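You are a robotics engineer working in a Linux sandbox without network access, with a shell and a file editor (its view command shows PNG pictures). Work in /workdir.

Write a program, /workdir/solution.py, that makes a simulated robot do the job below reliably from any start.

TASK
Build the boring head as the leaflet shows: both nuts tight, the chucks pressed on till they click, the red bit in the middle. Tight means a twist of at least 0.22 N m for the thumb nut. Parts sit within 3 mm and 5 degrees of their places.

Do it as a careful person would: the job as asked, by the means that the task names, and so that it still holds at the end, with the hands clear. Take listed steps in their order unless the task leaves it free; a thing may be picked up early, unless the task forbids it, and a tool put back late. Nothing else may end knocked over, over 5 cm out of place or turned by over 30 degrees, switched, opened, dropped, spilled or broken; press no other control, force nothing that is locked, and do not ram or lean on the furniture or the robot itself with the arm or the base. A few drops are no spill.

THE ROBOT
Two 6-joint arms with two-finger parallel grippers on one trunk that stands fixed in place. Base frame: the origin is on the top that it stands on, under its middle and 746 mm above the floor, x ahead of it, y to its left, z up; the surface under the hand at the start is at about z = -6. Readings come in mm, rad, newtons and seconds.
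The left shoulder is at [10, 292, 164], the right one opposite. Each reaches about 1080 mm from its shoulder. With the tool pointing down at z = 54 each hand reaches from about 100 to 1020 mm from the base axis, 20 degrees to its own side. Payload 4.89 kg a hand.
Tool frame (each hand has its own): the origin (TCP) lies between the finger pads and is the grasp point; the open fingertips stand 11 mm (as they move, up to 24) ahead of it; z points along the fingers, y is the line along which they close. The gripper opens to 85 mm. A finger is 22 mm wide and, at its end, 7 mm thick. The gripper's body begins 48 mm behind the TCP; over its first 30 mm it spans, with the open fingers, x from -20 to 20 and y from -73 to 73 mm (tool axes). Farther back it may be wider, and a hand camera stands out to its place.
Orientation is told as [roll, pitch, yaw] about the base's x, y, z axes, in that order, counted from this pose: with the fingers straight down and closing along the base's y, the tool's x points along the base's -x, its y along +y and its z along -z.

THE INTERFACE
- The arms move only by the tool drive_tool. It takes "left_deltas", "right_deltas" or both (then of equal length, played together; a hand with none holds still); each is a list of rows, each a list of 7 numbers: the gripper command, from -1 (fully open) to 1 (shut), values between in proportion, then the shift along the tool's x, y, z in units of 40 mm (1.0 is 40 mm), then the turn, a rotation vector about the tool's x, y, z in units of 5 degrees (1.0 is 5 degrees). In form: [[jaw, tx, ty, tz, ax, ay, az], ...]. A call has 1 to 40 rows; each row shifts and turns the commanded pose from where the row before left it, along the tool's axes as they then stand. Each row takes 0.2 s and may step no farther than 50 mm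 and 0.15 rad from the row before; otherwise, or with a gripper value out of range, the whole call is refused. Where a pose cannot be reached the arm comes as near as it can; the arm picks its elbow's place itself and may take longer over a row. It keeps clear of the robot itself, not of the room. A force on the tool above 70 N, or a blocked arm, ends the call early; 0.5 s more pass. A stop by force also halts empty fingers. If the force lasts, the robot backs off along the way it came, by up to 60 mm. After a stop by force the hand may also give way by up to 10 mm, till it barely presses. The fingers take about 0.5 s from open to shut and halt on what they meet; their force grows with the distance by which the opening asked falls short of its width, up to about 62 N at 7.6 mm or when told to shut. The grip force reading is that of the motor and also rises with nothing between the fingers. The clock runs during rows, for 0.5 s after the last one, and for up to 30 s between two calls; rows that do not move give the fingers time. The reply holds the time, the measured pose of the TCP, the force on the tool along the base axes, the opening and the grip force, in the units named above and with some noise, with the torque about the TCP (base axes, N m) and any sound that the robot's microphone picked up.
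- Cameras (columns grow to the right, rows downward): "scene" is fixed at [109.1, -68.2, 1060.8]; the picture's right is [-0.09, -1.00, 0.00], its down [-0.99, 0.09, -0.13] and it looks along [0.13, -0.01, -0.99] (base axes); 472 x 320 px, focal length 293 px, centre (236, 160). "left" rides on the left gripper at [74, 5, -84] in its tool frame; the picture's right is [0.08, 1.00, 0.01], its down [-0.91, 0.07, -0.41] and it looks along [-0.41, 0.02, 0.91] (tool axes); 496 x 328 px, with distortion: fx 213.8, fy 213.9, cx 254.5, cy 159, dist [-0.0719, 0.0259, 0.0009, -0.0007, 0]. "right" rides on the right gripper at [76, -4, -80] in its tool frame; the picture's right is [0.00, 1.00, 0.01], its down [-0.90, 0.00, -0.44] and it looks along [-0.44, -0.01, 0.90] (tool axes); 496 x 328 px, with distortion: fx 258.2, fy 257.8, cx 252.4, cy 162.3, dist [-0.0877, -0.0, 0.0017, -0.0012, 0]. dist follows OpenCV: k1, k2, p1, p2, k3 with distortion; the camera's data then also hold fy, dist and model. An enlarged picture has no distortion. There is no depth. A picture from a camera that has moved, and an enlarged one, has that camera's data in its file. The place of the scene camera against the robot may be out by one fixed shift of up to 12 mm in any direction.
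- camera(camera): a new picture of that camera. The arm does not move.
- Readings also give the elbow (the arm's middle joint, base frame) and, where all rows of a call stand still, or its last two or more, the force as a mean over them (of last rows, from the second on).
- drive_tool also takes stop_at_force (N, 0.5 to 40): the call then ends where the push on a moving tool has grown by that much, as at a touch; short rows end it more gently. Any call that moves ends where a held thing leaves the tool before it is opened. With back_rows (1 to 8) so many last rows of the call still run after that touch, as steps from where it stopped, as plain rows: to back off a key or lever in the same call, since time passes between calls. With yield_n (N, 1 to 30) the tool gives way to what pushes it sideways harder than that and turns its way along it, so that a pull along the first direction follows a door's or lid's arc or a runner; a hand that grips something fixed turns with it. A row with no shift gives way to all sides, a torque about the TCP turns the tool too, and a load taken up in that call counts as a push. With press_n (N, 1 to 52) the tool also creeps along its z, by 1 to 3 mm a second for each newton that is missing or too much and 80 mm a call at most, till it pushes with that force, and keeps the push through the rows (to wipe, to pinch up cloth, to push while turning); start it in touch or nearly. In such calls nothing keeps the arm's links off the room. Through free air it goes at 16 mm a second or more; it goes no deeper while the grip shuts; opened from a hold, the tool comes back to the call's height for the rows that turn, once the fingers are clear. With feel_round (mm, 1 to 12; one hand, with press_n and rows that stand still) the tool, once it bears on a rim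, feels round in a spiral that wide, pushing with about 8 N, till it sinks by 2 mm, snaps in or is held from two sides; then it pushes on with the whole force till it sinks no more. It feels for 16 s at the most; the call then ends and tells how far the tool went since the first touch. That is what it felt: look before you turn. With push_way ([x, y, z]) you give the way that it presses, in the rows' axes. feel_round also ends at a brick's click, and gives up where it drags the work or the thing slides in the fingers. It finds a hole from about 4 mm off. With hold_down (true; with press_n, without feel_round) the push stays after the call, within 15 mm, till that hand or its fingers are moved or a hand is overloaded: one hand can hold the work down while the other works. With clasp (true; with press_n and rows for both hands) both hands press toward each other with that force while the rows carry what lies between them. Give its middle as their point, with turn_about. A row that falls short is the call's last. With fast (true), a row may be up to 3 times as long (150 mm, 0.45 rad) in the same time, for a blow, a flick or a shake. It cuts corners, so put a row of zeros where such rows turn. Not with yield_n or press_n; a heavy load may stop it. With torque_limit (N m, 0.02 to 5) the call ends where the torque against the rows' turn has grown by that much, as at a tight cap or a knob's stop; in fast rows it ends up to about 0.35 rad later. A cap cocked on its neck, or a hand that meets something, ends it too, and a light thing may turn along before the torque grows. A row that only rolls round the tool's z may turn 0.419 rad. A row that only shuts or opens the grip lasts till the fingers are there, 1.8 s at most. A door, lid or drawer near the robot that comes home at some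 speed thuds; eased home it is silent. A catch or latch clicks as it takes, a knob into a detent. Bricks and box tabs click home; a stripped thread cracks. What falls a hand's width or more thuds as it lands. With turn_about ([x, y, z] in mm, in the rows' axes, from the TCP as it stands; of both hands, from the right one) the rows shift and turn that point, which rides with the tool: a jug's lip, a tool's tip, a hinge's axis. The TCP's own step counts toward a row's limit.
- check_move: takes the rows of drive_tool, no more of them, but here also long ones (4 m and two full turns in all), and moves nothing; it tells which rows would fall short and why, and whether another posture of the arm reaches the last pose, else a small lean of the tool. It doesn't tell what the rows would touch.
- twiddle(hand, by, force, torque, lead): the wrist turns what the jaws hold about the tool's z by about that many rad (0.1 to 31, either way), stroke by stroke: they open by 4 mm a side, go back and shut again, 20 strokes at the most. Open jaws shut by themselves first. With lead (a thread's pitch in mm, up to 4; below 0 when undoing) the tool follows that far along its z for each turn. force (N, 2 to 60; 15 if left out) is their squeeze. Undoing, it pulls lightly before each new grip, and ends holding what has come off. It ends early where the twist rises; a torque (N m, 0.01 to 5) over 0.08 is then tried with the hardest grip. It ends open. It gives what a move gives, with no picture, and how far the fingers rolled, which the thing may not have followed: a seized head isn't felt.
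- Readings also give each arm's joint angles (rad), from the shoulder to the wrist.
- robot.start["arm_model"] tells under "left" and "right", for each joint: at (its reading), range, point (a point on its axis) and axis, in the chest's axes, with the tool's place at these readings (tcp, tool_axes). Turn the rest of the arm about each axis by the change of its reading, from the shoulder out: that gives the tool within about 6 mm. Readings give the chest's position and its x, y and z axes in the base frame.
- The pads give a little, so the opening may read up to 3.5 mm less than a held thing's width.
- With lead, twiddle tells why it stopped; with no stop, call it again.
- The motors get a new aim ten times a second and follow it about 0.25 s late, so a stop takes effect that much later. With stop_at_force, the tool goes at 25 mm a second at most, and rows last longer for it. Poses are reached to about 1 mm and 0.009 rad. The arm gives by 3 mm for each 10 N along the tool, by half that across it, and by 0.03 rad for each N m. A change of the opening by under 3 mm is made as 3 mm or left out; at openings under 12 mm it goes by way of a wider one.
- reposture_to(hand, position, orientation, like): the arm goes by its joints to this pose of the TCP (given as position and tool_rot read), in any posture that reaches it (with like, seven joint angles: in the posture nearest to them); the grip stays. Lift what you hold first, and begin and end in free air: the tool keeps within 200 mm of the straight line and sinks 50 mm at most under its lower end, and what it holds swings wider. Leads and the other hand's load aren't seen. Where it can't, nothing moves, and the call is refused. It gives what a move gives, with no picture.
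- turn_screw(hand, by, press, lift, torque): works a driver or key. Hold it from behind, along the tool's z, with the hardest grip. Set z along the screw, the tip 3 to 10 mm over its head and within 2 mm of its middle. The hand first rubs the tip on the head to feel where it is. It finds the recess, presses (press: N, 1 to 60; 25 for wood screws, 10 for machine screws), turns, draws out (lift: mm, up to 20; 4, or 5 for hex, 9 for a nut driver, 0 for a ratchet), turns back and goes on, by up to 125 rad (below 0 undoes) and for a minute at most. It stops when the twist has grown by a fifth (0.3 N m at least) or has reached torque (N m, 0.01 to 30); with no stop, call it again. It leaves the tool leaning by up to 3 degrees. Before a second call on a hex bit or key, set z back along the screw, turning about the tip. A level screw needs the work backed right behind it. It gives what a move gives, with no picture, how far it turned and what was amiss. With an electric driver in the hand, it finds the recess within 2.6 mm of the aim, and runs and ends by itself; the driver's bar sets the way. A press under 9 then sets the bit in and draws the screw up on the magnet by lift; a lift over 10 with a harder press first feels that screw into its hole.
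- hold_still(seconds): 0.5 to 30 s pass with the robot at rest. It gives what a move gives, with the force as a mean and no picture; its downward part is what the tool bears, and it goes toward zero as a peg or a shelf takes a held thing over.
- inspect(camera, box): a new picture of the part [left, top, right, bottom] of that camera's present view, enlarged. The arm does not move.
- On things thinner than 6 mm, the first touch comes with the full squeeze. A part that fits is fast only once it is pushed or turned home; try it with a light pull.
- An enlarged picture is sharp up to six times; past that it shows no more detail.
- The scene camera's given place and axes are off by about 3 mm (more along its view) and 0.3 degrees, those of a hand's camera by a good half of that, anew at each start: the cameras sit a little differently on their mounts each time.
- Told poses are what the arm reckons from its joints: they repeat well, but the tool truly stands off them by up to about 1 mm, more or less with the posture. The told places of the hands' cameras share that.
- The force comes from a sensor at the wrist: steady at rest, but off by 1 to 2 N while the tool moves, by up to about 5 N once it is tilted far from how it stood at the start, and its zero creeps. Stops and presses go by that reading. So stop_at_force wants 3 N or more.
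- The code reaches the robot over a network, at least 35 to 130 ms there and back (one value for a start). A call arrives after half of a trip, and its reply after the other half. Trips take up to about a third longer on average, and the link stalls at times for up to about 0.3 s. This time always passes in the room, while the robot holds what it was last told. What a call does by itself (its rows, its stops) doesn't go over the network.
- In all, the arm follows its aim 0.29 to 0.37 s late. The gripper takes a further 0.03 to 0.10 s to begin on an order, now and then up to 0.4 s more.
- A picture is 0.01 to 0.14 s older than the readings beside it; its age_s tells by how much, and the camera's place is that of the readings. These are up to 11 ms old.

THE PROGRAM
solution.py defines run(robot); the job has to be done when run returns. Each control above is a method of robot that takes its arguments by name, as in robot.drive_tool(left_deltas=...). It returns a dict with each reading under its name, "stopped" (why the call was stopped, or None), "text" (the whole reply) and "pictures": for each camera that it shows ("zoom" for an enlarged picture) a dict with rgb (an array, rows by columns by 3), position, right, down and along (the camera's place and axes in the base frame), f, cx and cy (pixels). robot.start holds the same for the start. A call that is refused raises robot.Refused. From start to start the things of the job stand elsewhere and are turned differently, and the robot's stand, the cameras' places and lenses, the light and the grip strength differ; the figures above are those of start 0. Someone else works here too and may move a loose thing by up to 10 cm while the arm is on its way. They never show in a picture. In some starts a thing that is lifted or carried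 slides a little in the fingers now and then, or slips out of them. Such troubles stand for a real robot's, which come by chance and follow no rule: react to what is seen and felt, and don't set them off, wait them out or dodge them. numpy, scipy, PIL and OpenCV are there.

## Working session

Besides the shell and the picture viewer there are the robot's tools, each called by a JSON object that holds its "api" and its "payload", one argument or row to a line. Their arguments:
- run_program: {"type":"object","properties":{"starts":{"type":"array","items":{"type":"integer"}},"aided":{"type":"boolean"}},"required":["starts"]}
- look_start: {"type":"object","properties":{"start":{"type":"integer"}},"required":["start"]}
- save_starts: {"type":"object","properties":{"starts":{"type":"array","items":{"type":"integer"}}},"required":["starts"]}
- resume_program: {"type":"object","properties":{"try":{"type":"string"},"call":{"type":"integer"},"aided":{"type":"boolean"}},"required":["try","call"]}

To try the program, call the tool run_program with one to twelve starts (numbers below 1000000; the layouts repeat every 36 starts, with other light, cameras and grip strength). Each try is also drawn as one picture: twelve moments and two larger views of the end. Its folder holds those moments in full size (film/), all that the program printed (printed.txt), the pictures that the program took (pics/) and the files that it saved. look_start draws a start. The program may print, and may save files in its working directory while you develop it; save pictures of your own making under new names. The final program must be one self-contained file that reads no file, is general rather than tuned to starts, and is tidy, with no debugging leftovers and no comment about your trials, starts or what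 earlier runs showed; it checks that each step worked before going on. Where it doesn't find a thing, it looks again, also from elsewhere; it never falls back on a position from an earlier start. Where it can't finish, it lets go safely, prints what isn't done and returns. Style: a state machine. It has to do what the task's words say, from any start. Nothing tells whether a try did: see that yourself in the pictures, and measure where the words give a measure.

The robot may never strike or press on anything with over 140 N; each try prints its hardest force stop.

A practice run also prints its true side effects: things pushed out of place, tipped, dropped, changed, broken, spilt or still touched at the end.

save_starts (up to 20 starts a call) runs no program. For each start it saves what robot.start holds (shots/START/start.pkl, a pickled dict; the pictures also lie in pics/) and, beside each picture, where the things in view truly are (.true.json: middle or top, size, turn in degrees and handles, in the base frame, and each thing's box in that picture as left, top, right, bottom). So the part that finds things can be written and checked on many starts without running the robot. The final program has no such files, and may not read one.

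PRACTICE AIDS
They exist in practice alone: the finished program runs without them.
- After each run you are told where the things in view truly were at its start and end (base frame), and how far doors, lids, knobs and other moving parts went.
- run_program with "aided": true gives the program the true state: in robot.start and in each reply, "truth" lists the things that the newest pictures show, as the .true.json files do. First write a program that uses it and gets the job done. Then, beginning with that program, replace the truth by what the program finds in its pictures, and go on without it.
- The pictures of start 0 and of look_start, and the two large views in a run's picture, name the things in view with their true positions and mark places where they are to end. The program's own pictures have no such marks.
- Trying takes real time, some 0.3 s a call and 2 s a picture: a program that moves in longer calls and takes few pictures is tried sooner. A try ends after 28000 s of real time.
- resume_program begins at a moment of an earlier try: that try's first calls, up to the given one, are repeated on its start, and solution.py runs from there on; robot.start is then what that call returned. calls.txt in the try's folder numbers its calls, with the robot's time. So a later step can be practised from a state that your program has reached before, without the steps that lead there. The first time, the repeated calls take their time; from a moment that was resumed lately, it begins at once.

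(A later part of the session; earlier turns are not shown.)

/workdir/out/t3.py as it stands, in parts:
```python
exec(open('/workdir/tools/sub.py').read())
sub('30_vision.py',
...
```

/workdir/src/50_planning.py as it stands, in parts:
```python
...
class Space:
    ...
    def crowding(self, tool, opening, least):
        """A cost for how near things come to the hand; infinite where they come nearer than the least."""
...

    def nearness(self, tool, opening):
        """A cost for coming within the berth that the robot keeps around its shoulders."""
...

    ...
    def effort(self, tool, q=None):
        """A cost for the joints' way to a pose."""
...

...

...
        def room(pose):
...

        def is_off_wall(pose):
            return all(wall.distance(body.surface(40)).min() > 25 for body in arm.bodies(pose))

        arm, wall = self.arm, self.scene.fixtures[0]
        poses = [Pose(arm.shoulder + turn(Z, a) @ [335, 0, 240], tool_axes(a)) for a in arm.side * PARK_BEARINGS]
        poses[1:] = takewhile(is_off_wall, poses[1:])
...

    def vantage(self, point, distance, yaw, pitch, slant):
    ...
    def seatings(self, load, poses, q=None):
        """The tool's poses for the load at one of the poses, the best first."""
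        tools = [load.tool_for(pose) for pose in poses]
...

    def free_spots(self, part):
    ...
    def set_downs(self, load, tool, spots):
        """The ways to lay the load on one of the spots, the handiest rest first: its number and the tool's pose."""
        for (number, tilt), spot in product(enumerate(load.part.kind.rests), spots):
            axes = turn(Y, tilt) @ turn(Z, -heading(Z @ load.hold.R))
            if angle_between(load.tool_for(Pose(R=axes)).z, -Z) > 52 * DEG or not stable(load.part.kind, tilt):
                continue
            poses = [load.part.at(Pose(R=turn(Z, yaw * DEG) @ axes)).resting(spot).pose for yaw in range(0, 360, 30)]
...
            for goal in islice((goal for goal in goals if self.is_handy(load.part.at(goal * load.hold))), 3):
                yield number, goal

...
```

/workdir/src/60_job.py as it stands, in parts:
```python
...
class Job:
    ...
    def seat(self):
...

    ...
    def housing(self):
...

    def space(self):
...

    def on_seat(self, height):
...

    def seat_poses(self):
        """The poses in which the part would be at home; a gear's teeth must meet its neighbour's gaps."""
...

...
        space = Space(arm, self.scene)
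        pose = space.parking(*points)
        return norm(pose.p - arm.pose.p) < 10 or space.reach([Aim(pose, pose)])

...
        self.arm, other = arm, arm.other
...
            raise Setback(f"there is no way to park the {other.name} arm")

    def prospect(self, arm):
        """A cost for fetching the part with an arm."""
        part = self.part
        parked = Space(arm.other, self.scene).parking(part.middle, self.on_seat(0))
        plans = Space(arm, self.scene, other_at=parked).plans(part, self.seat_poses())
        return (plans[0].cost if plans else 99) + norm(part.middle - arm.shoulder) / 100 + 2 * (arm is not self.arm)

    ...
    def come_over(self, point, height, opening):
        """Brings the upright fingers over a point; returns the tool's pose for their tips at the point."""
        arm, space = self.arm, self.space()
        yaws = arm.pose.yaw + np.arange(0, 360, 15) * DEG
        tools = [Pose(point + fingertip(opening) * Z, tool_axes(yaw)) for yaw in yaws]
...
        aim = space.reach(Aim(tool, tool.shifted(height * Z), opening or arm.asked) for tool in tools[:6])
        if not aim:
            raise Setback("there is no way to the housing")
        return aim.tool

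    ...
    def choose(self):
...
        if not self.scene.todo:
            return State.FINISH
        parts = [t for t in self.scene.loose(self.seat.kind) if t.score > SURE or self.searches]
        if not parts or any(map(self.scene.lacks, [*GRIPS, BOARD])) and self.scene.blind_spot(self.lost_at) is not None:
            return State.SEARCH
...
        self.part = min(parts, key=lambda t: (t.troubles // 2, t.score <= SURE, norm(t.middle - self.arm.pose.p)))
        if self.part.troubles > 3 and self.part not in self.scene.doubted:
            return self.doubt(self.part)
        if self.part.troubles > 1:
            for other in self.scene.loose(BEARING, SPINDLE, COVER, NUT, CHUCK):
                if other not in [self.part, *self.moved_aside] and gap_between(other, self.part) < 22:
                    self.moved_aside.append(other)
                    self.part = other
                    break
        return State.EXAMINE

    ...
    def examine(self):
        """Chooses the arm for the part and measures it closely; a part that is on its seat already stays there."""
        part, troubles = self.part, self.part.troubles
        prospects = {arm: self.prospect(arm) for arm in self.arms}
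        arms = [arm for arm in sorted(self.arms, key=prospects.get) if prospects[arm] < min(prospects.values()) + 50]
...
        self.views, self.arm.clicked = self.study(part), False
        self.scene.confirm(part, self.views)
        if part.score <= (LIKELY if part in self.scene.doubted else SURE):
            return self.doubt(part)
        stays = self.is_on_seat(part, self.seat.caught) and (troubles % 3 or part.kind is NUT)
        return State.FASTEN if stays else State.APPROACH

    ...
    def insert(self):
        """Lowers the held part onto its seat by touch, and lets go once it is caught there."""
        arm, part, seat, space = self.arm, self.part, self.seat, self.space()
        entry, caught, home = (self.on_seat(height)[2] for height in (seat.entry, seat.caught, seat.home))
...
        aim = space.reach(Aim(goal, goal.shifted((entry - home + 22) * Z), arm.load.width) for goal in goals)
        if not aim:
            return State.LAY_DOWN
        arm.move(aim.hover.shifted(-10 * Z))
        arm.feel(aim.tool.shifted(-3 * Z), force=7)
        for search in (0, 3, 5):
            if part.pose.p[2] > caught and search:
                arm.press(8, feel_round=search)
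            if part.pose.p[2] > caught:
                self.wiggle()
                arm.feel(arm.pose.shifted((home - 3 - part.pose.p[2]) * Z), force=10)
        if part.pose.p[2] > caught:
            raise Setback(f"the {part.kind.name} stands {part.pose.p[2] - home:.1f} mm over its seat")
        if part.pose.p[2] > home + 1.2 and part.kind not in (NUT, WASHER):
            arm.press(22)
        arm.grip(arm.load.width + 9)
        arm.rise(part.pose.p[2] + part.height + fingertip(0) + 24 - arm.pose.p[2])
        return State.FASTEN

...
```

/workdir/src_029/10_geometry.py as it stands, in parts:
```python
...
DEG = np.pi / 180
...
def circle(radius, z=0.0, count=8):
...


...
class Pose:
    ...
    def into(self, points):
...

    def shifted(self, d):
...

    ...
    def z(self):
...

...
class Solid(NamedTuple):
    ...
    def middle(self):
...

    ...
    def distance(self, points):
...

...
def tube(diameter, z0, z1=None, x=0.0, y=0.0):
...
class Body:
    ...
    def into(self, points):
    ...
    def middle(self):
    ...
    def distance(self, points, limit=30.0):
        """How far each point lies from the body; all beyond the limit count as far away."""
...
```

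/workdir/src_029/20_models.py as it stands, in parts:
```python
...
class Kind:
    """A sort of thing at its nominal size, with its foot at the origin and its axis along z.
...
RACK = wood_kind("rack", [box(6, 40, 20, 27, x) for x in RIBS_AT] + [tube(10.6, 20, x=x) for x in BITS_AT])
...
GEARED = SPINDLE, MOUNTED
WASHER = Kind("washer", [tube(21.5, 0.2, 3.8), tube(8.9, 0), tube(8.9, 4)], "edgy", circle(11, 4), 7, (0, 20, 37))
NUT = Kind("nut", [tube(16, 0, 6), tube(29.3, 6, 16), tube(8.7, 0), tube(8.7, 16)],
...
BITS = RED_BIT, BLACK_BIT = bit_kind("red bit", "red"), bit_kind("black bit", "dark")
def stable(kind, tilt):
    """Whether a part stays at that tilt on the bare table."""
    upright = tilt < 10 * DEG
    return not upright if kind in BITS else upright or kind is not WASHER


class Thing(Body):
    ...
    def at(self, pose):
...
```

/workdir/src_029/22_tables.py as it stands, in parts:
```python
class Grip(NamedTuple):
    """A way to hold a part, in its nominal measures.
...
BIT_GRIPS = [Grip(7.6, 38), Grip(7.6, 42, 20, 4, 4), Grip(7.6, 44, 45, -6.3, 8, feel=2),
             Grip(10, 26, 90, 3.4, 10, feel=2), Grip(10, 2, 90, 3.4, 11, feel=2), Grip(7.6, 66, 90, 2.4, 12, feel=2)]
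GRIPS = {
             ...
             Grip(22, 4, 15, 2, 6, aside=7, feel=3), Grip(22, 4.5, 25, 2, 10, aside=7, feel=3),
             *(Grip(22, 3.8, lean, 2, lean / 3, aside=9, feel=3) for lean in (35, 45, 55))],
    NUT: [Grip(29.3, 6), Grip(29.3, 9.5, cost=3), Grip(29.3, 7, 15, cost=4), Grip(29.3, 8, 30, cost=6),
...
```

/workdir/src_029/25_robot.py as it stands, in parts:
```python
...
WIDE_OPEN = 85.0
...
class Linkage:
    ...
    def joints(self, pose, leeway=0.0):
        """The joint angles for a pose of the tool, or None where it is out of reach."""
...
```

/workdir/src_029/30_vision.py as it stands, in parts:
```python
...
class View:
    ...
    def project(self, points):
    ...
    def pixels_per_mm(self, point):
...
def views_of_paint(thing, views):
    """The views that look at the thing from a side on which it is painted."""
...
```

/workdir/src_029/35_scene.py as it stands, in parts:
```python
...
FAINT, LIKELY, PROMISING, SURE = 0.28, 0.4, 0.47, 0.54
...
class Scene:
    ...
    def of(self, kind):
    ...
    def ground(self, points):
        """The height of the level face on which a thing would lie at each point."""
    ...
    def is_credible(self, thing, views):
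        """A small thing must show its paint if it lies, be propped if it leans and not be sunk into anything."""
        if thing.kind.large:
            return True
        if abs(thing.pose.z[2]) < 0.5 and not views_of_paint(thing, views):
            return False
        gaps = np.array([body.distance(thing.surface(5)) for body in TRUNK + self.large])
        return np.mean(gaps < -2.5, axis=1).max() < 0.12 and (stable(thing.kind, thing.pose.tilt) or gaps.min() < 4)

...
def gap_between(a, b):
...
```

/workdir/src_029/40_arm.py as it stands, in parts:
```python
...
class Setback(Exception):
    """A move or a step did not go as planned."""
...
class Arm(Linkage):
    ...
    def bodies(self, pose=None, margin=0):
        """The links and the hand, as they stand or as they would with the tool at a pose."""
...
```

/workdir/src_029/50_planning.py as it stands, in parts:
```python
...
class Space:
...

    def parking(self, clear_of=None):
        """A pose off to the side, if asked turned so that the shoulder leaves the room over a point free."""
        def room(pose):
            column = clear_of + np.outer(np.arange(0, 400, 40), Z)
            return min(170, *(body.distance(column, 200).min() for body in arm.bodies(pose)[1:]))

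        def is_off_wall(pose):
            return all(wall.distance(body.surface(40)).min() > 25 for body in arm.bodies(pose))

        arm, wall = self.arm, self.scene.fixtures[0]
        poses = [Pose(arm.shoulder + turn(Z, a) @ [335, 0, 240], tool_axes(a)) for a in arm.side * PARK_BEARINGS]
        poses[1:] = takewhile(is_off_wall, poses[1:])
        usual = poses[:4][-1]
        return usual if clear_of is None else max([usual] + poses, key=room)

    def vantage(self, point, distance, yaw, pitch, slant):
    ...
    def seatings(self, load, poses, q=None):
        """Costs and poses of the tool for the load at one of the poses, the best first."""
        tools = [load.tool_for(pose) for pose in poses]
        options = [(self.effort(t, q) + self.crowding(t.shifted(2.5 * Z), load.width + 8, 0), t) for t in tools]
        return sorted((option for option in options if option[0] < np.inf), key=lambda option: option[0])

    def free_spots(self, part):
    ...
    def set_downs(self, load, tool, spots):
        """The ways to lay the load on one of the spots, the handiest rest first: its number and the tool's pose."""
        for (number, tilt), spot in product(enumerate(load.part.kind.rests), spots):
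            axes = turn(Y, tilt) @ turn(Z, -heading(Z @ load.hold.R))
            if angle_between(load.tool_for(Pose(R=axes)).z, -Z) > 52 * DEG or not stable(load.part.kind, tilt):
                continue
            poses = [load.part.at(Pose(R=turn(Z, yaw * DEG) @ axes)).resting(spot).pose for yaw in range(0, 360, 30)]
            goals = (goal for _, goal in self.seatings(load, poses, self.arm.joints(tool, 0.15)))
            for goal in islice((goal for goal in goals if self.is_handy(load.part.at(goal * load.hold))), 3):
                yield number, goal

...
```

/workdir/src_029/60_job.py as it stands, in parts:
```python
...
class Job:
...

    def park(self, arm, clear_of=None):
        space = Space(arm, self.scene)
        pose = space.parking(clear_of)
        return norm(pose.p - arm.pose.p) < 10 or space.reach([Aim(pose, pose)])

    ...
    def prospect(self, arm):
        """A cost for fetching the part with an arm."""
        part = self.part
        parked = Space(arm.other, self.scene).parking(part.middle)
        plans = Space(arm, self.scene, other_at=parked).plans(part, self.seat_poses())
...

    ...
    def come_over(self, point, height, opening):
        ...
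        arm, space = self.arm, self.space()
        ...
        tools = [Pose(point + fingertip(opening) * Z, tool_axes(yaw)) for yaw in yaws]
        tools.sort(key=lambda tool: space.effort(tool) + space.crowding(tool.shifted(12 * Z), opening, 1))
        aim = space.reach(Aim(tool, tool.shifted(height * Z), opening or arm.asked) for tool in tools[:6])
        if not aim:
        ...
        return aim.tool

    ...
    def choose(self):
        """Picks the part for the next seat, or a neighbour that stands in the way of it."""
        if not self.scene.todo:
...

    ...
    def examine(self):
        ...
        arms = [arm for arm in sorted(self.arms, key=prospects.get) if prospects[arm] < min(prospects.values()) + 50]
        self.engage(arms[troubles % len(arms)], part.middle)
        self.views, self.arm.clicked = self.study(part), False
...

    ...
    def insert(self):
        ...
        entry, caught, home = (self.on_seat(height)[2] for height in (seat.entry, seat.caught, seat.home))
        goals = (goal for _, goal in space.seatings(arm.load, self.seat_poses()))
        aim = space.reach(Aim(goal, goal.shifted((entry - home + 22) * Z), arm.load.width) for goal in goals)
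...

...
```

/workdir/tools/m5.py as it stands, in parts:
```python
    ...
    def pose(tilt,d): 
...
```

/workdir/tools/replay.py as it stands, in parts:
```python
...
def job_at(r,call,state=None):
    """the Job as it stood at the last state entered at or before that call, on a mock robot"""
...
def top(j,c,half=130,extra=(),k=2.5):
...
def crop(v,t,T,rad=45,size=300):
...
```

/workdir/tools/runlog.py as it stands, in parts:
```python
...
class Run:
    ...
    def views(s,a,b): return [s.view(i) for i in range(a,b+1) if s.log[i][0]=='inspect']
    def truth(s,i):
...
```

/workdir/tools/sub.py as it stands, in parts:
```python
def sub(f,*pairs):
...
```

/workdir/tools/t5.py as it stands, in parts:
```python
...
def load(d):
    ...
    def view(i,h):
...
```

```bash
cd /workdir && export OMP_NUM_THREADS=1 OPENBLAS_NUM_THREADS=1 && python3 - <<'E'
exec(open('/workdir/tools/sub.py').read())
sub('50_planning.py',
('    def parking(self, clear_of=None):','        def is_off_wall'),
'''    def parking(self, *points):
        """A pose off to the side, turned so that the shoulder leaves the room over the points free."""
        def room(pose):
            return min([170] + [body.distance(point + np.outer(np.arange(0, 400, 40), Z), 200).min()
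                                for body, point in product(arm.bodies(pose)[1:], points)])

''',
'''        usual = poses[:4][-1]
        return usual if clear_of is None else max([usual] + poses, key=room)
''','''        return max(poses[:4][-1:] + poses, key=room)
''',
'''        options = [(self.effort(t, q) + self.crowding(t.shifted(2.5 * Z), load.width + 8, 0), t) for t in tools]
        return sorted((option for option in options if option[0] < np.inf), key=lambda option: option[0])
''','''        costs = {t: self.effort(t, q) + self.crowding(t.shifted(2.5 * Z), load.width + 8, 0) for t in tools}
        return sorted((t for t in tools if costs[t] < np.inf), key=lambda t: costs[t] + self.nearness(t, load.width))
''',
'"""Costs and poses of the tool for the load at one of the poses, the best first."""','"""The tool\'s poses for the load at one of the poses, the best first."""',
'''goals = (goal for _, goal in self.seatings(load, poses, self.arm.joints(tool, 0.15)))''','''goals = self.seatings(load, poses, self.arm.joints(tool, 0.15))''')
sub('60_job.py',
'''    def park(self, arm, clear_of=None):''','''    def park(self, arm, *points):''',
'space.parking(clear_of)','space.parking(*points)',
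('    def engage(self','            raise Setback(f"there is no way to park'),
'''    def engage(self, arm, *points):
        """Makes an arm the working one and parks the other, if it can so that it leaves the points free."""
        self.arm, other = arm, arm.other
        if not (self.park(other, *points) or self.park(arm) and self.park(other, *points) or self.park(other)):
''',
'.parking(part.middle)','.parking(part.middle, self.on_seat(0))',
'self.engage(arms[troubles % len(arms)], part.middle)','self.engage(arms[troubles % len(arms)], part.middle, self.on_seat(0))',
'''        tools.sort(key=lambda tool: space.effort(tool) + space.crowding(tool.shifted(12 * Z), opening, 1))
''','''        tools.sort(key=lambda t: space.effort(t) + space.crowding(t.shifted(12 * Z), opening, 1) + space.nearness(t, 60))
''',
'goals = (goal for _, goal in space.seatings(arm.load, self.seat_poses()))','goals = space.seatings(arm.load, self.seat_poses())',
'''        self.part = min(parts, key=lambda t: (t.troubles // 2, t.score <= SURE, norm(t.middle - self.arm.pose.p)))
''','''        parts = [t for t in parts if gap_between(t, t.at(Pose(self.on_seat(self.seat.caught)))) < 3] or parts
        self.part = min(parts, key=lambda t: (t.troubles // 2, t.score <= SURE, norm(t.middle - self.arm.pose.p)))
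''',
'"""Picks the part for the next seat, or a neighbour that stands in the way of it."""','"""Picks the part for the next seat, first of all one that lies on it, or a neighbour that is in its way."""')
E
sh tools/build.sh; awk 'length>120' src/[0-8]*.py; sed -n '/^class Pose/,/^def through/p' src/10_geometry.py; cat tools/runlog.py | head -30; cat exp/chaos.py; cat tools/mkres.py
```

```text
1965 solution.py
        tools.sort(key=lambda t: space.effort(t) + space.crowding(t.shifted(12 * Z), opening, 1) + space.nearness(t, 60))
class Pose:
    def __init__(self, p=(0, 0, 0), R=np.eye(3)):
        self.p, self.R = np.array(p, float), np.array(R, float)

    def __mul__(self, other):
        return Pose(self.p + self.R @ other.p, self.R @ other.R)

    def inv(self):
        return Pose(-self.R.T @ self.p, self.R.T)

    def out(self, points):
        return np.asarray(points, float) @ self.R.T + self.p

    def into(self, points):
        return (np.asarray(points, float) - self.p) @ self.R

    def shifted(self, d):
        return Pose(self.p + d, self.R)

    def spun(self, centre, angle):
        """Turned about the upright line through the centre."""
        return Pose(centre, turn(Z, angle)) * self.shifted(-centre)

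    def steps_to(self, goal, shift, twist):
        """Poses along the straight way to the goal, no farther apart than shift and twist."""
        d, r = goal.p - self.p, rotvec(goal.R @ self.R.T)
        count = int(max(norm(d) / shift, norm(r) / twist)) + 1
        return [Pose(self.p + d * k / count, turn(r, k / count) @ self.R) for k in range(1, count + 1)]

    @property
    def z(self):
        return self.R[:, 2]

    @property
    def tilt(self):
        return angle_between(self.z, Z)

    @property
    def yaw(self):
        return heading(self.R[:, 0])


def through(corners, shift, twist):
exec(open('/workdir/tools/env.py').read())
import re
class Run:
    class Refused(Exception): pass
    def __init__(s,d):
        s.d=d=glob.glob(f'/workdir/runs/{d}')[0];s.log=pickle.load(open(d+'/log.pkl','rb'));s.start=s.log[0][2];s.txt=open(d+'/printed.txt').read()
        s.arms={'left':Arm(s,'left',1),'right':Arm(s,'right',-1)};l,r=s.arms.values();l.other,r.other=r,l
        m=re.findall(r'mount \[(.*?)\] offset \[(.*?)\] s (\S+) \[(.*?)\]',s.txt);f=lambda t:np.array(t.split(),float)
        for a,e in zip((l,r),m): a.mount=f(e[0])/[1,1,1,1e3,1e3,1e3];a.offset=f(e[1]);s.scale=float(e[2]);s.hp=f(e[3]);s.table=s.hp[2]
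    def reply(s,i):
        r=dict(s.log[i][2]);r['pictures']={n:dict(p,rgb=cv2.imdecode(p['rgb'],1)) for n,p in r['pictures'].items()};return r
    def camera(s,camera): return s.reply(1 if camera=='left' else 2)
    def inspect(s,**k): return s.reply(s.i)
    def view(s,i):
        while s.log[i][0]!='inspect': i-=1
        s.i=i
        for a in s.arms.values(): a.note(next(e[2] for e in s.log[i::-1] if a.name+'_position' in e[2]))
        a=s.arms[s.log[i][1]['camera']];v=a.picture([0]*4);v.tool=a.pose;v.i=i;return v
    def views(s,a,b): return [s.view(i) for i in range(a,b+1) if s.log[i][0]=='inspect']
    def truth(s,i):
        t=s.log[i][2].get('truth',[]);t=t['things'] if isinstance(t,dict) else t
        return [true_thing(x,s.scale) for x in t if x['name'] in NAMES]
    def near(s,v,kind=None):
        return min((t for t in s.truth(v.i) if kind in(None,t.kind)),key=lambda t:norm(v.project(t.middle)-v.size/2))

# experiment: parts are laid on odd faces first, and let go at random while carried
LIMIT = 5200
MOST_CALLS = 3000
WANT = []; RNG = None; DROPS = [0]; FLIP = {}
_sd = Space.set_downs
def _set_downs(s, load, tool, spots):
    if not WANT:
        yield from _sd(s, load, tool, spots); return
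    k = load.part.kind; old = k.rests; k.rests = np.array([WANT[0][1]]) * DEG
    g = _sd(s, load, tool, spots); first = next(g, None); k.rests = old
    if first:
        yield first; yield from g
Space.set_downs = _set_downs
_sp = Job.seat_poses
Job.seat_poses = lambda j: [] if WANT else _sp(j)
_choose = Job.choose
def _ch(j):
    global RNG
    if RNG is None:
        RNG = np.random.default_rng(int(abs(j.housing.pose.p[0]) * 1000))
        WANT.extend([[(BEARING, 90), (NUT, 90)], [(NUT, 90), (NUT, 180)], [(BEARING, 90), (CHUCK, 180)]][RNG.integers(3)] if FLIPS else [])
    while WANT:
        k = WANT[0][0]; c = [t for t in j.scene.loose(k) if t.score > SURE]
        p = FLIP.setdefault(k, min(c, key=lambda t: norm(t.middle - [330, 0, 0]), default=None))
        if p in c and not p.troubles:
            j.part = p; return State.EXAMINE
        WANT.pop(0)
    return _choose(j)
Job.choose = _ch
_wrap(Job, 'lay_down', None, lambda j, r, b: WANT and (print('FLIPPED:', _t(j.part)), WANT.pop(0), j.part.laid_at.clear()))
_follow = Arm.follow
def _fo(a, poses, opening=None):
    if a.load and not WANT and DROPS[0] < 8 and not getattr(a.load.part, 'dropped', 0) and not JOB.setbacks and RNG.random() < min(0.2, 0.04 + 0.008 * len(poses)):
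        DROPS[0] += 1; part = a.load.part; part.dropped = 1; i = RNG.integers(len(poses))
        rows = a.rows((poses + 2 * poses[-1:])[:i + 3])
        for r in rows[i + 1:]: r[0] = 1 - 2 * min(a.load.width + 9, 85) / 85
        a.note(a.robot.drive_tool(**{f"{a.name}_deltas": rows[:40]}))
        print('DROPPED:', _t(part)); a.grip(85 if part.kind.large else 0)
        raise Setback('let go')
    return _follow(a, poses, opening)
Arm.follow = _fo
FLIPS = True
# mkres.py RUN CALL : writes exp/res.py, which carries the job on from that call with the scene as it then stood
exec(open('/workdir/tools/replay.py').read())
r=Run(sys.argv[1]);j=job_at(r,int(sys.argv[2]));sc=j.scene
d=dict(th=[(t.kind.name,t.pose.p.tolist(),t.pose.R.tolist(),float(t.scale),float(t.score),sc.seated.index(t) if t in sc.seated else -1) for t in sc.things],todo=len(sc.todo),table=float(sc.table),scale=sc.scale,arms=[(a.mount.tolist(),a.offset.tolist()) for a in r.arms.values()])
open('/workdir/exp/res.py','w').write(f'''

_D = {d!r}
STOP_AT = {int(sys.argv[3]) if len(sys.argv)>3 else 0}
def _survey(j):
    KK = {{k.name: k for k in list(globals().values()) if isinstance(k, Kind)}}; sc = j.scene; S = []
    for k, p, R, s, q, i in _D['th']:
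        t = Thing(KK[k], Pose(np.array(p), np.array(R)), s); t.score = q; sc.things.append(t)
        if i >= 0: S.append((i, t))
    sc.seated = [t for i, t in sorted(S)]; sc.table, sc.scale, sc.todo = _D['table'], _D['scale'], SEATS[len(SEATS) - _D['todo']:]
    sc.place_bench(Pose(j.housing.pose.p, attitude(wrap(j.housing.pose.yaw - np.pi / 2, np.pi)))); sc.unseen[:] = False; j.lost_at = j.housing.middle
    for a, (m, o) in zip(j.arms, _D['arms']):
        a.mount, a.offset, a.calibrated = np.array(m), np.array(o), True; a.pose = a.pose.shifted(a.offset)
    return State.CHOOSE
Job.survey = _survey
_choose = Job.choose
Job.choose = lambda j: State.FINISH if len(j.scene.todo) <= STOP_AT else _choose(j)
''')
```

```bash
cd /workdir && export OMP_NUM_THREADS=1 OPENBLAS_NUM_THREADS=1 && python3 - <<'E'
exec(open('/workdir/tools/sub.py').read())
sub('60_job.py','''        tools.sort(key=lambda t: space.effort(t) + space.crowding(t.shifted(12 * Z), opening, 1) + space.nearness(t, 60))
''','''        tools.sort(key=lambda tool: space.effort(tool) + space.nearness(tool, WIDE_OPEN)
                   + space.crowding(tool.shifted(12 * Z), opening, 1))
''')
E
sh tools/build.sh; python3 - <<'E'
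exec(open('/workdir/tools/replay.py').read())
rows=[]
for name,c in (('028_start81',870),('028_start76',1060)):
    r=Run(name);S=pickle.load(open(r.d+'/scenes.pkl','rb'))
    c=[e[0] for e in S if e[1]=='APPROACH' and e[0]>=c][0]
    j=job_at(r,c,'APPROACH');p=j.part;print(name,c,p.kind.name,p.middle,p.pose.tilt/DEG,p.score,[(t.middle,t.pose.tilt/DEG) for t in r.truth(c) if t.kind is p.kind], j.housing.into(p.middle),j.scene.of(RACK)[0].into(p.middle))
    V=r.views(c-8,c)[-2:]
    rows.append(np.hstack([crop(v,p,[p],45,400) for v in V]+[cv2.resize(top(j,p.middle,80),(400,400))]))
cv2.imwrite('out/wedged.png',np.vstack(rows))
E
```

```text
1966 solution.pyTraceback (most recent call last):
  File "<stdin>", line 5, in <module>
IndexError: list index out of range
```

```bash
cd /workdir; for n in 81 76; do grep -E '>(APPROACH|EXAMINE)|DROPPED|no way' runs/028_start$n/printed.txt | tail -32 | cut -c1-70 | paste - - - -; echo; done
```

```text
966s #589 >EXAMINE r spindle	972s #595 >APPROACH r spindle	1014s #622 >EXAMINE r spindle	1038s #630 >APPROACH l spindle
1086s #658 >EXAMINE l cover	1093s #664 >APPROACH l cover	DROPPED: cover 0.86 [380.6 150.1 112.9] t0 y91	1112s #680 >EXAMINE l cover
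1164s #714 >EXAMINE l cover	1172s #720 >APPROACH l cover	1202s #739 >EXAMINE l washer	1217s #747 >APPROACH r washer
DROPPED: washer 0.79 [ 350.7 -126.    93.2] t0 y19	1236s #761 >EXAMINE r washer	1286s #791 >EXAMINE r washer	1291s #797 >APPROACH r washer
1316s #814 >EXAMINE r washer	1321s #820 >APPROACH r washer	DROPPED: washer 0.81 [359.5 -91.6  92.5] t0 y15	1340s #834 >EXAMINE r washer
1389s #862 >EXAMINE l washer	1416s #868 >APPROACH l washer	APPROACH: the left hand has no way to take the washer	1427s #871 >EXAMINE l washer
1460s #885 >EXAMINE r washer	1491s #897 >EXAMINE r washer	1748s #1057 >EXAMINE l washer	1973s #1186 >EXAMINE l washer
2000s #1198 >EXAMINE l washer	2144s #1295 >EXAMINE l washer	2214s #1339 >EXAMINE l washer	2290s #1389 >EXAMINE l washer

1894s #824 >EXAMINE r chuck	1905s #830 >APPROACH r chuck	1938s #850 >EXAMINE r chuck	1972s #858 >APPROACH l chuck
2025s #874 >EXAMINE l chuck	2054s #882 >APPROACH l chuck	2098s #898 >EXAMINE l chuck	2108s #904 >APPROACH l chuck
2141s #924 >EXAMINE l black bit	2155s #932 >APPROACH r black bit	DROPPED: black bit 0.67 [ 298.1 -386.4   89.1] t0 y-0	2172s #944 >EXAMINE r black bit
2206s #961 >EXAMINE r black bit	2213s #967 >APPROACH r black bit	2243s #986 >EXAMINE r red bit	2250s #992 >APPROACH r red bit
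DROPPED: red bit 0.67 [ 306.7 -264.2  169.3] t1 y26	2268s #1008 >EXAMINE r red bit	2309s #1032 >EXAMINE r red bit	2321s #1038 >APPROACH r red bit
APPROACH: the right hand has no way to take the red bit	2328s #1041 >EXAMINE r red bit	2351s #1049 >APPROACH l red bit	APPROACH: the left hand has no way to take the red bit
2358s #1052 >EXAMINE l red bit	2382s #1060 >APPROACH r red bit	APPROACH: the right hand has no way to take the red bit	2388s #1063 >EXAMINE r red bit
2412s #1071 >APPROACH l red bit	APPROACH: the left hand has no way to take the red bit	2620s #1268 >EXAMINE r red bit	3000s #1573 >EXAMINE r red bit
```

```bash
cd /workdir && export OMP_NUM_THREADS=1 OPENBLAS_NUM_THREADS=1 && python3 - <<'E'
exec(open('/workdir/tools/replay.py').read())
rows=[]
for name,c in (('028_start81',868),('028_start76',1060)):
    r=Run(name)
    j=job_at(r,c,'APPROACH');p=j.part;print(name,c,p.kind.name,p.middle,p.pose.tilt/DEG,p.score,[(t.middle,t.pose.tilt/DEG) for t in r.truth(c) if t.kind is p.kind], j.housing.into(p.middle),j.scene.of(RACK)[0].into(p.middle))
    V=r.views(c-8,c)[-2:]
    rows.append(np.hstack([crop(v,p,[p],45,400) for v in V]+[cv2.resize(top(j,p.middle,80),(400,400))]))
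cv2.imwrite('out/wedged.png',np.vstack(rows))
E
```

```text
028_start81 868 washer [ 350.15 -100.32   -3.03] 0.0 0.5732552194721705 [(array([ 365.13, -139.92,    4.  ]), 90.0), (array([314.  , -75.  ,  51.85]), 0.0)] [-119.66  -35.31    1.8 ] [172.4   19.63   2.45]
028_start76 1060 red bit [ 298.   -136.85   -3.03] 91.0 0.572863505825611 [(array([ 298.15, -137.99,   -3.  ]), 90.0)] [-69.65 -59.9    4.91] [184.71 -12.48   5.35]
```

View /workdir/out/wedged.png

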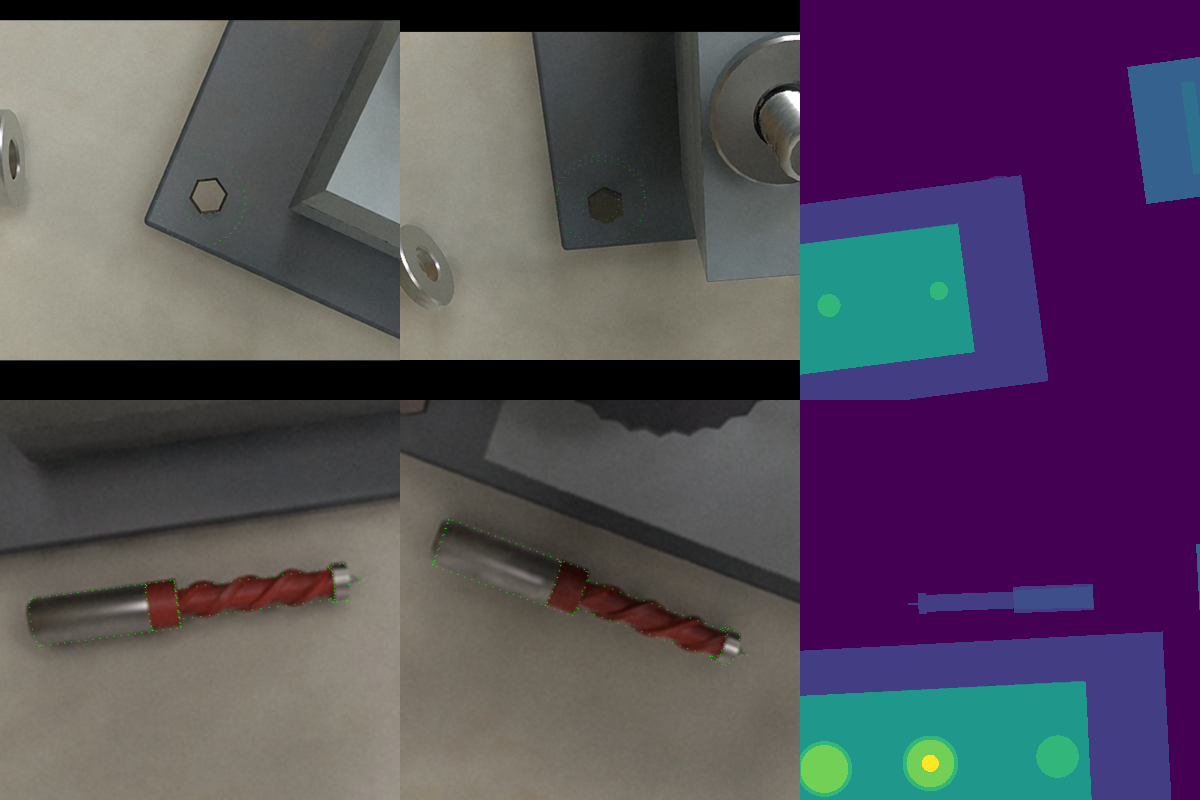

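```bash
cd /workdir && grep -v '^$' runs/028_start81/printed.txt | sed -n '/#834 >EX/,/#897 >EX/p' | cut -c1-170 | head -50; cat tools/grips.py | head -30; python3 - <<'E'
import pickle
L=pickle.load(open('runs/028_start76/log.pkl','rb'))
for e in L[1040:1060]:
    t=e[2].get('truth') or []
    t=t['things'] if isinstance(t,dict) else t
    x=[x for x in t if 'red' in x['name']]
    if x: print(x);break
import re;print(re.findall(r' s (\S+) \[',open('runs/028_start76/printed.txt').read()))
E
```

```text
1340s #834 >EXAMINE r washer
   plans 0 6.8s
   plans 0 6.1s
   confirm washer 0.46 [ 349.4 -100.1    0.3] t20 y119 moved [-10.1  -8.4   3.1] TRUE[ 15.6 -39.9   3.7] t90
DOUBT:  washer 0.46 [ 349.4 -100.1    0.3] t20 y119
1368s #842 >SEARCH l washer
   found washer 0.48 [ 354.1 -103.8   -2.8] t0 y-0 LACKS ['washer']
1372s #848 >SEARCH l washer
   confirm washer 0.42 [349.4 -99.9   0.3] t20 y108 moved [-4.7  3.9  3.1] TRUE[ 15.6 -40.1   3.7] t90
DOUBT:  washer 0.42 [349.4 -99.9   0.3] t20 y108
1385s #856 >SEARCH l washer
   found washer 0.58 [ 349.9 -101.6   -2.9] t0 y-0 LACKS []
1389s #862 >EXAMINE l washer
   plans 0 6.9s
   plans 0 5.4s
   confirm washer 0.57 [ 350.1 -100.3   -3. ] t0 y0 moved [ 0.3  1.3 -0.2] TRUE[ 14.9 -39.7   7. ] t90
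1416s #868 >APPROACH l washer
   plans 0 6.9s
APPROACH: the left hand has no way to take the washer
1416s #868 >RECOVER l washer
1427s #871 >EXAMINE l washer
   plans 0 6.7s
   plans 0 5.5s
   confirm washer 0.42 [ 349.4 -100.     0.3] t20 y120 moved [-0.7  0.3  3.3] TRUE[ 15.6 -40.    3.7] t90
DOUBT:  washer 0.42 [ 349.4 -100.     0.3] t20 y120
1454s #879 >SEARCH r washer
   found washer 0.66 [ 350.2 -100.7   -2.8] t0 y0 LACKS []
1460s #885 >EXAMINE r washer
   plans 0 6.7s
   plans 0 6.4s
   confirm washer 0.46 [349.9 -99.8   0.3] t20 y169 moved [-0.3  0.9  3.1] TRUE[ 15.1 -40.2   3.7] t90
DOUBT:  washer 0.46 [349.9 -99.8   0.3] t20 y169
1487s #891 >SEARCH r washer
   found washer 0.54 [353.9 -99.8  -2.8] t0 y0 LACKS []
1491s #897 >EXAMINE r washer
import re,glob,sys,collections
C=collections.defaultdict(list)
for f in sorted(sum((glob.glob(f'/workdir/runs/{a}_*/printed.txt') for a in sys.argv[1:]),[])):
    g=k=None;cur=None
    for l in open(f):
        m=re.search(r'(?:plans \d+ \S+|PLAN) (\S+) (\(.*?\))',l)
        if m: g=m[2]; 
        m2=re.search(r'#(\d+) >(\w+) . (.*)',l)
        if m2 and m2[2]=='PICK': k=m2[3];cur=None;pend=m2[1]
        if k and 'stop_5' in l and cur is None: cur=['ok'];C[(k.split()[-1],g)].append(cur)
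        m3=re.match(r'(PICK|LAY_DOWN|INSERT): (.*)',l)
        if m3 and cur and cur[0]=='ok': cur[0]=f.split('/')[-2].replace('_start','/')+'#'+pend+':'+m3[1][0]+('slip' if 'slipped' in l else 'met' if 'met some' in l else 'width' if 'width' in l else 'other')
for k,v in sorted(C.items()): print(*k,len(v),*[x[0] for x in v if x[0]!='ok'])
[{'name': 'geared spindle', 'centre': [228.0, -24.0, 51.0], 'size': [47.0, 47.0, 67.0], 'yaw': -98.0, 'tilt': 0, 'foot_top_z': [18.0, 85.0]}, {'name': 'geared spindle', 'centre': [233.0, -108.0, 51.0], 'size': [47.0, 47.0, 67.0], 'yaw': 126.0, 'tilt': 0, 'foot_top_z': [18.0, 85.0]}, {'name': 'geared spindle', 'centre': [231.0, -66.0, 51.0], 'size': [47.0, 47.0, 67.0], 'yaw': 4.0, 'tilt': 0, 'foot_top_z': [18.0, 85.0]}, {'name': 'red dowel bit', 'centre': [298.0, -138.0, -3.0], 'size': [11.0, 11.0, 74.0], 'yaw': 2.0, 'tilt': 90, 'foot_top_z': [-9.0, 3.0]}]
['1.0614', '1.0614']
```

```bash
cd /workdir && export OMP_NUM_THREADS=1 OPENBLAS_NUM_THREADS=1 && python3 - <<'E'
exec(open('/workdir/tools/sub.py').read())
sub('20_models.py',
'''WASHER = Kind("washer", [tube(21.5, 0.2, 3.8), tube(8.9, 0), tube(8.9, 4)], "edgy", circle(11, 4), 7, (0, 20, 37))''',
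'''WASHER = Kind("washer", [tube(21.5, 0.2, 3.8), tube(8.9, 0), tube(8.9, 4)], "edgy", circle(11, 4), 7, (0, 20, 37, 90))''',
'''    return not upright if kind in BITS else upright or kind is not WASHER''','''    return not upright if kind in BITS else upright or tilt > 80 * DEG or kind is not WASHER''')
sub('22_tables.py',
'''Grip(7.6, 66, 90, 2.4, 12, feel=2)]''','''Grip(7.6, 66, 90, 2.4, 12, feel=2),
             Grip(70, 35, 90, 3.4, 14, roll=90), Grip(70, 35, 90, 3.4, 15, aside=7, roll=90)]''',
'''             *(Grip(22, 3.8, lean, 2, lean / 3, aside=9, feel=3) for lean in (35, 45, 55))],''',
'''             Grip(22, 3.8, 35, 2, 12, aside=9, feel=3), Grip(22, 2, 45, 5, 13, aside=4),
             Grip(22, 3.8, 45, 2, 15, aside=9, feel=3)],''')
sub('35_scene.py',
'''        if abs(thing.pose.z[2]) < 0.5 and not views_of_paint(thing, views):
            return False
''','''        buried = thing.middle[2] < self.ground(thing.middle[None])[0] - 2.5
        if buried or abs(thing.pose.z[2]) < 0.5 and not views_of_paint(thing, views):
            return False
''')
E
sh tools/build.sh; python3 tools/grips.py 025 027 028 | grep -E '^(washer|cover|bit)' | cut -c1-200; for n in 80 82; do grep -E -A12 'DROPPED: cover' runs/028_start$n/printed.txt | cut -c1-130 | head -14; done
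python3 - <<'E'
exec(open('/workdir/tools/replay.py').read())
rows=[]
for name,c in (('028_start80',460),('028_start82',701)):
    r=Run(name);T=None;best=[]
    for i in range(c,min(len(r.log),c+500)):
        if r.log[i][0]!='inspect': continue
        t=r.log[i][2].get('truth',[]);t=t['things'] if isinstance(t,dict) else t
        t=[x for x in t if x['name']=='gear cover']
        if t:
            v=r.view(i);p=np.array(t[0]['centre']);T=t[0]
            best.append((v.pixels_per_mm(p)-norm(v.project(p)-v.size/2)/150,i,v))
    best.sort(key=lambda b:-b[0]);print(T,[b[1] for b in best[:8]],r.scale,r.table,r.hp)
    rows.append(np.hstack([cv2.resize(b[2].rgb[...,::-1],(496,328)) for b in best[:3]]))
cv2.imwrite('out/covers.png',np.vstack(rows))
E
```

```text
1969 solution.py
bit (10, 2, 90, 3.4) 1
bit (10, 26, 90, 3.4) 4
bit (7.6, 38, 0, 0) 79 025/27#708:Pslip 025/27#824:Pslip 027/34#703:Islip 028/75#1011:Pother 028/75#1070:Pother 028/75#1144:Iother 028/76#937:Pother 028/76#997:Iother 028/77#1104:Pother 028/85#1002:Io
bit (7.6, 42, 20, 4) 27 027/90#923:Islip 028/78#1209:Iother
bit (7.6, 44, 45, -6.3) 5
cover (56, 22, 0, 0) 1
cover (56, 8, 0, 0) 39 025/20#353:Pslip 028/80#449:Iother 028/81#669:Iother 028/82#690:Iother 028/84#523:Islip 028/85#477:Pslip
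washer (22, 1.1, 0, 0) 64 027/32#389:Pmet 027/65#380:Islip 028/72#601:Iother 028/74#354:Iother 028/75#484:Iother 028/81#752:Iother 028/81#825:Iother 028/85#558:Islip
washer (22, 3.8, 35, 2) 1
washer (22, 4, 15, 2) 11
DROPPED: cover 0.82 [289.   27.8 120.4] t0 y88
INSERT: let go
731s #457 >RECOVER r cover
733s #460 >EXAMINE r cover
   plans 6 0.2s 1.6 (56, 8, 0, 0) o72 True
   plans 6 0.2s 1.2 (56, 8, 0, 0) o72 True
   confirm cover 0.36 [288.2  28.6  39.5] t0 y88 moved [0. 0. 0.] TRUE[137.8  57.4 -32.5] t180
DOUBT:  cover 0.36 [288.2  28.6  39.5] t0 y88
749s #468 >SEARCH l cover
   found  LACKS ['cover']
752s #474 >SEARCH l cover
   found black bit 0.65 [ 320.8 -337.9   32.6] t0 y-0 LACKS ['cover']
755s #480 >SEARCH l cover
DROPPED: cover 0.84 [255.9  24.1 123. ] t0 y103
INSERT: let go
1087s #698 >RECOVER r cover
1090s #701 >EXAMINE r cover
   plans 6 0.1s 1.6 (56, 8, 0, 0) o72 True
   plans 6 0.1s 1.2 (56, 8, 0, 0) o72 True
   confirm cover 0.00 [255.5  25.1  42. ] t0 y103 moved [0. 0. 0.] 
DOUBT:  cover 0.00 [255.5  25.1  42. ] t0 y103
1106s #709 >SEARCH l cover
   found  LACKS ['cover']
1109s #715 >SEARCH l cover
   found  LACKS ['cover']
1113s #721 >SEARCH l cover
{'name': 'gear cover', 'centre': [426.0, 86.0, 7.0], 'size': [206.0, 58.0, 31.0], 'yaw': 91.0, 'tilt': 180, 'foot_top_z': [-8.0, 23.0]} [951, 914, 776, 732, 492, 794, 674, 701] 1.0291 -7.9 [288.2  28.7  -7.9]
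None [] 1.0354 -5.7 [255.5  25.1  -5.7]Traceback (most recent call last):
  File "<stdin>", line 13, in <module>
    return _nx.concatenate(arrs, 1, dtype=dtype, casting=casting)
           ~~~~~~~~~~~~~~~^^^^^^^^^^^^^^^^^^^^^^^^^^^^^^^^^^^^^^^
ValueError: need at least one array to concatenate
```

```bash
cd /workdir && export OMP_NUM_THREADS=1 OPENBLAS_NUM_THREADS=1 && python3 - <<'E'
exec(open('/workdir/tools/replay.py').read())
r=Run('028_start80')
A=[cv2.resize(r.view(i).rgb[...,::-1],(496,328)) for i in (951,776,492)]
r=Run('028_start82')
for i in range(695,len(r.log)):
    t=r.log[i][2].get('truth',[]);t=t['things'] if isinstance(t,dict) else t
    t=[x for x in t if 'cover' in x['name']]
    if t: print(i,t);
B=[cv2.resize(v.rgb[...,::-1],(248,164)) for v in r.views(701,760)[:12]]
cv2.imwrite('out/covers.png',np.vstack([np.hstack(A),np.hstack(B[:6]),np.hstack(B[6:12])]))
E
```

```text
(no output)
```

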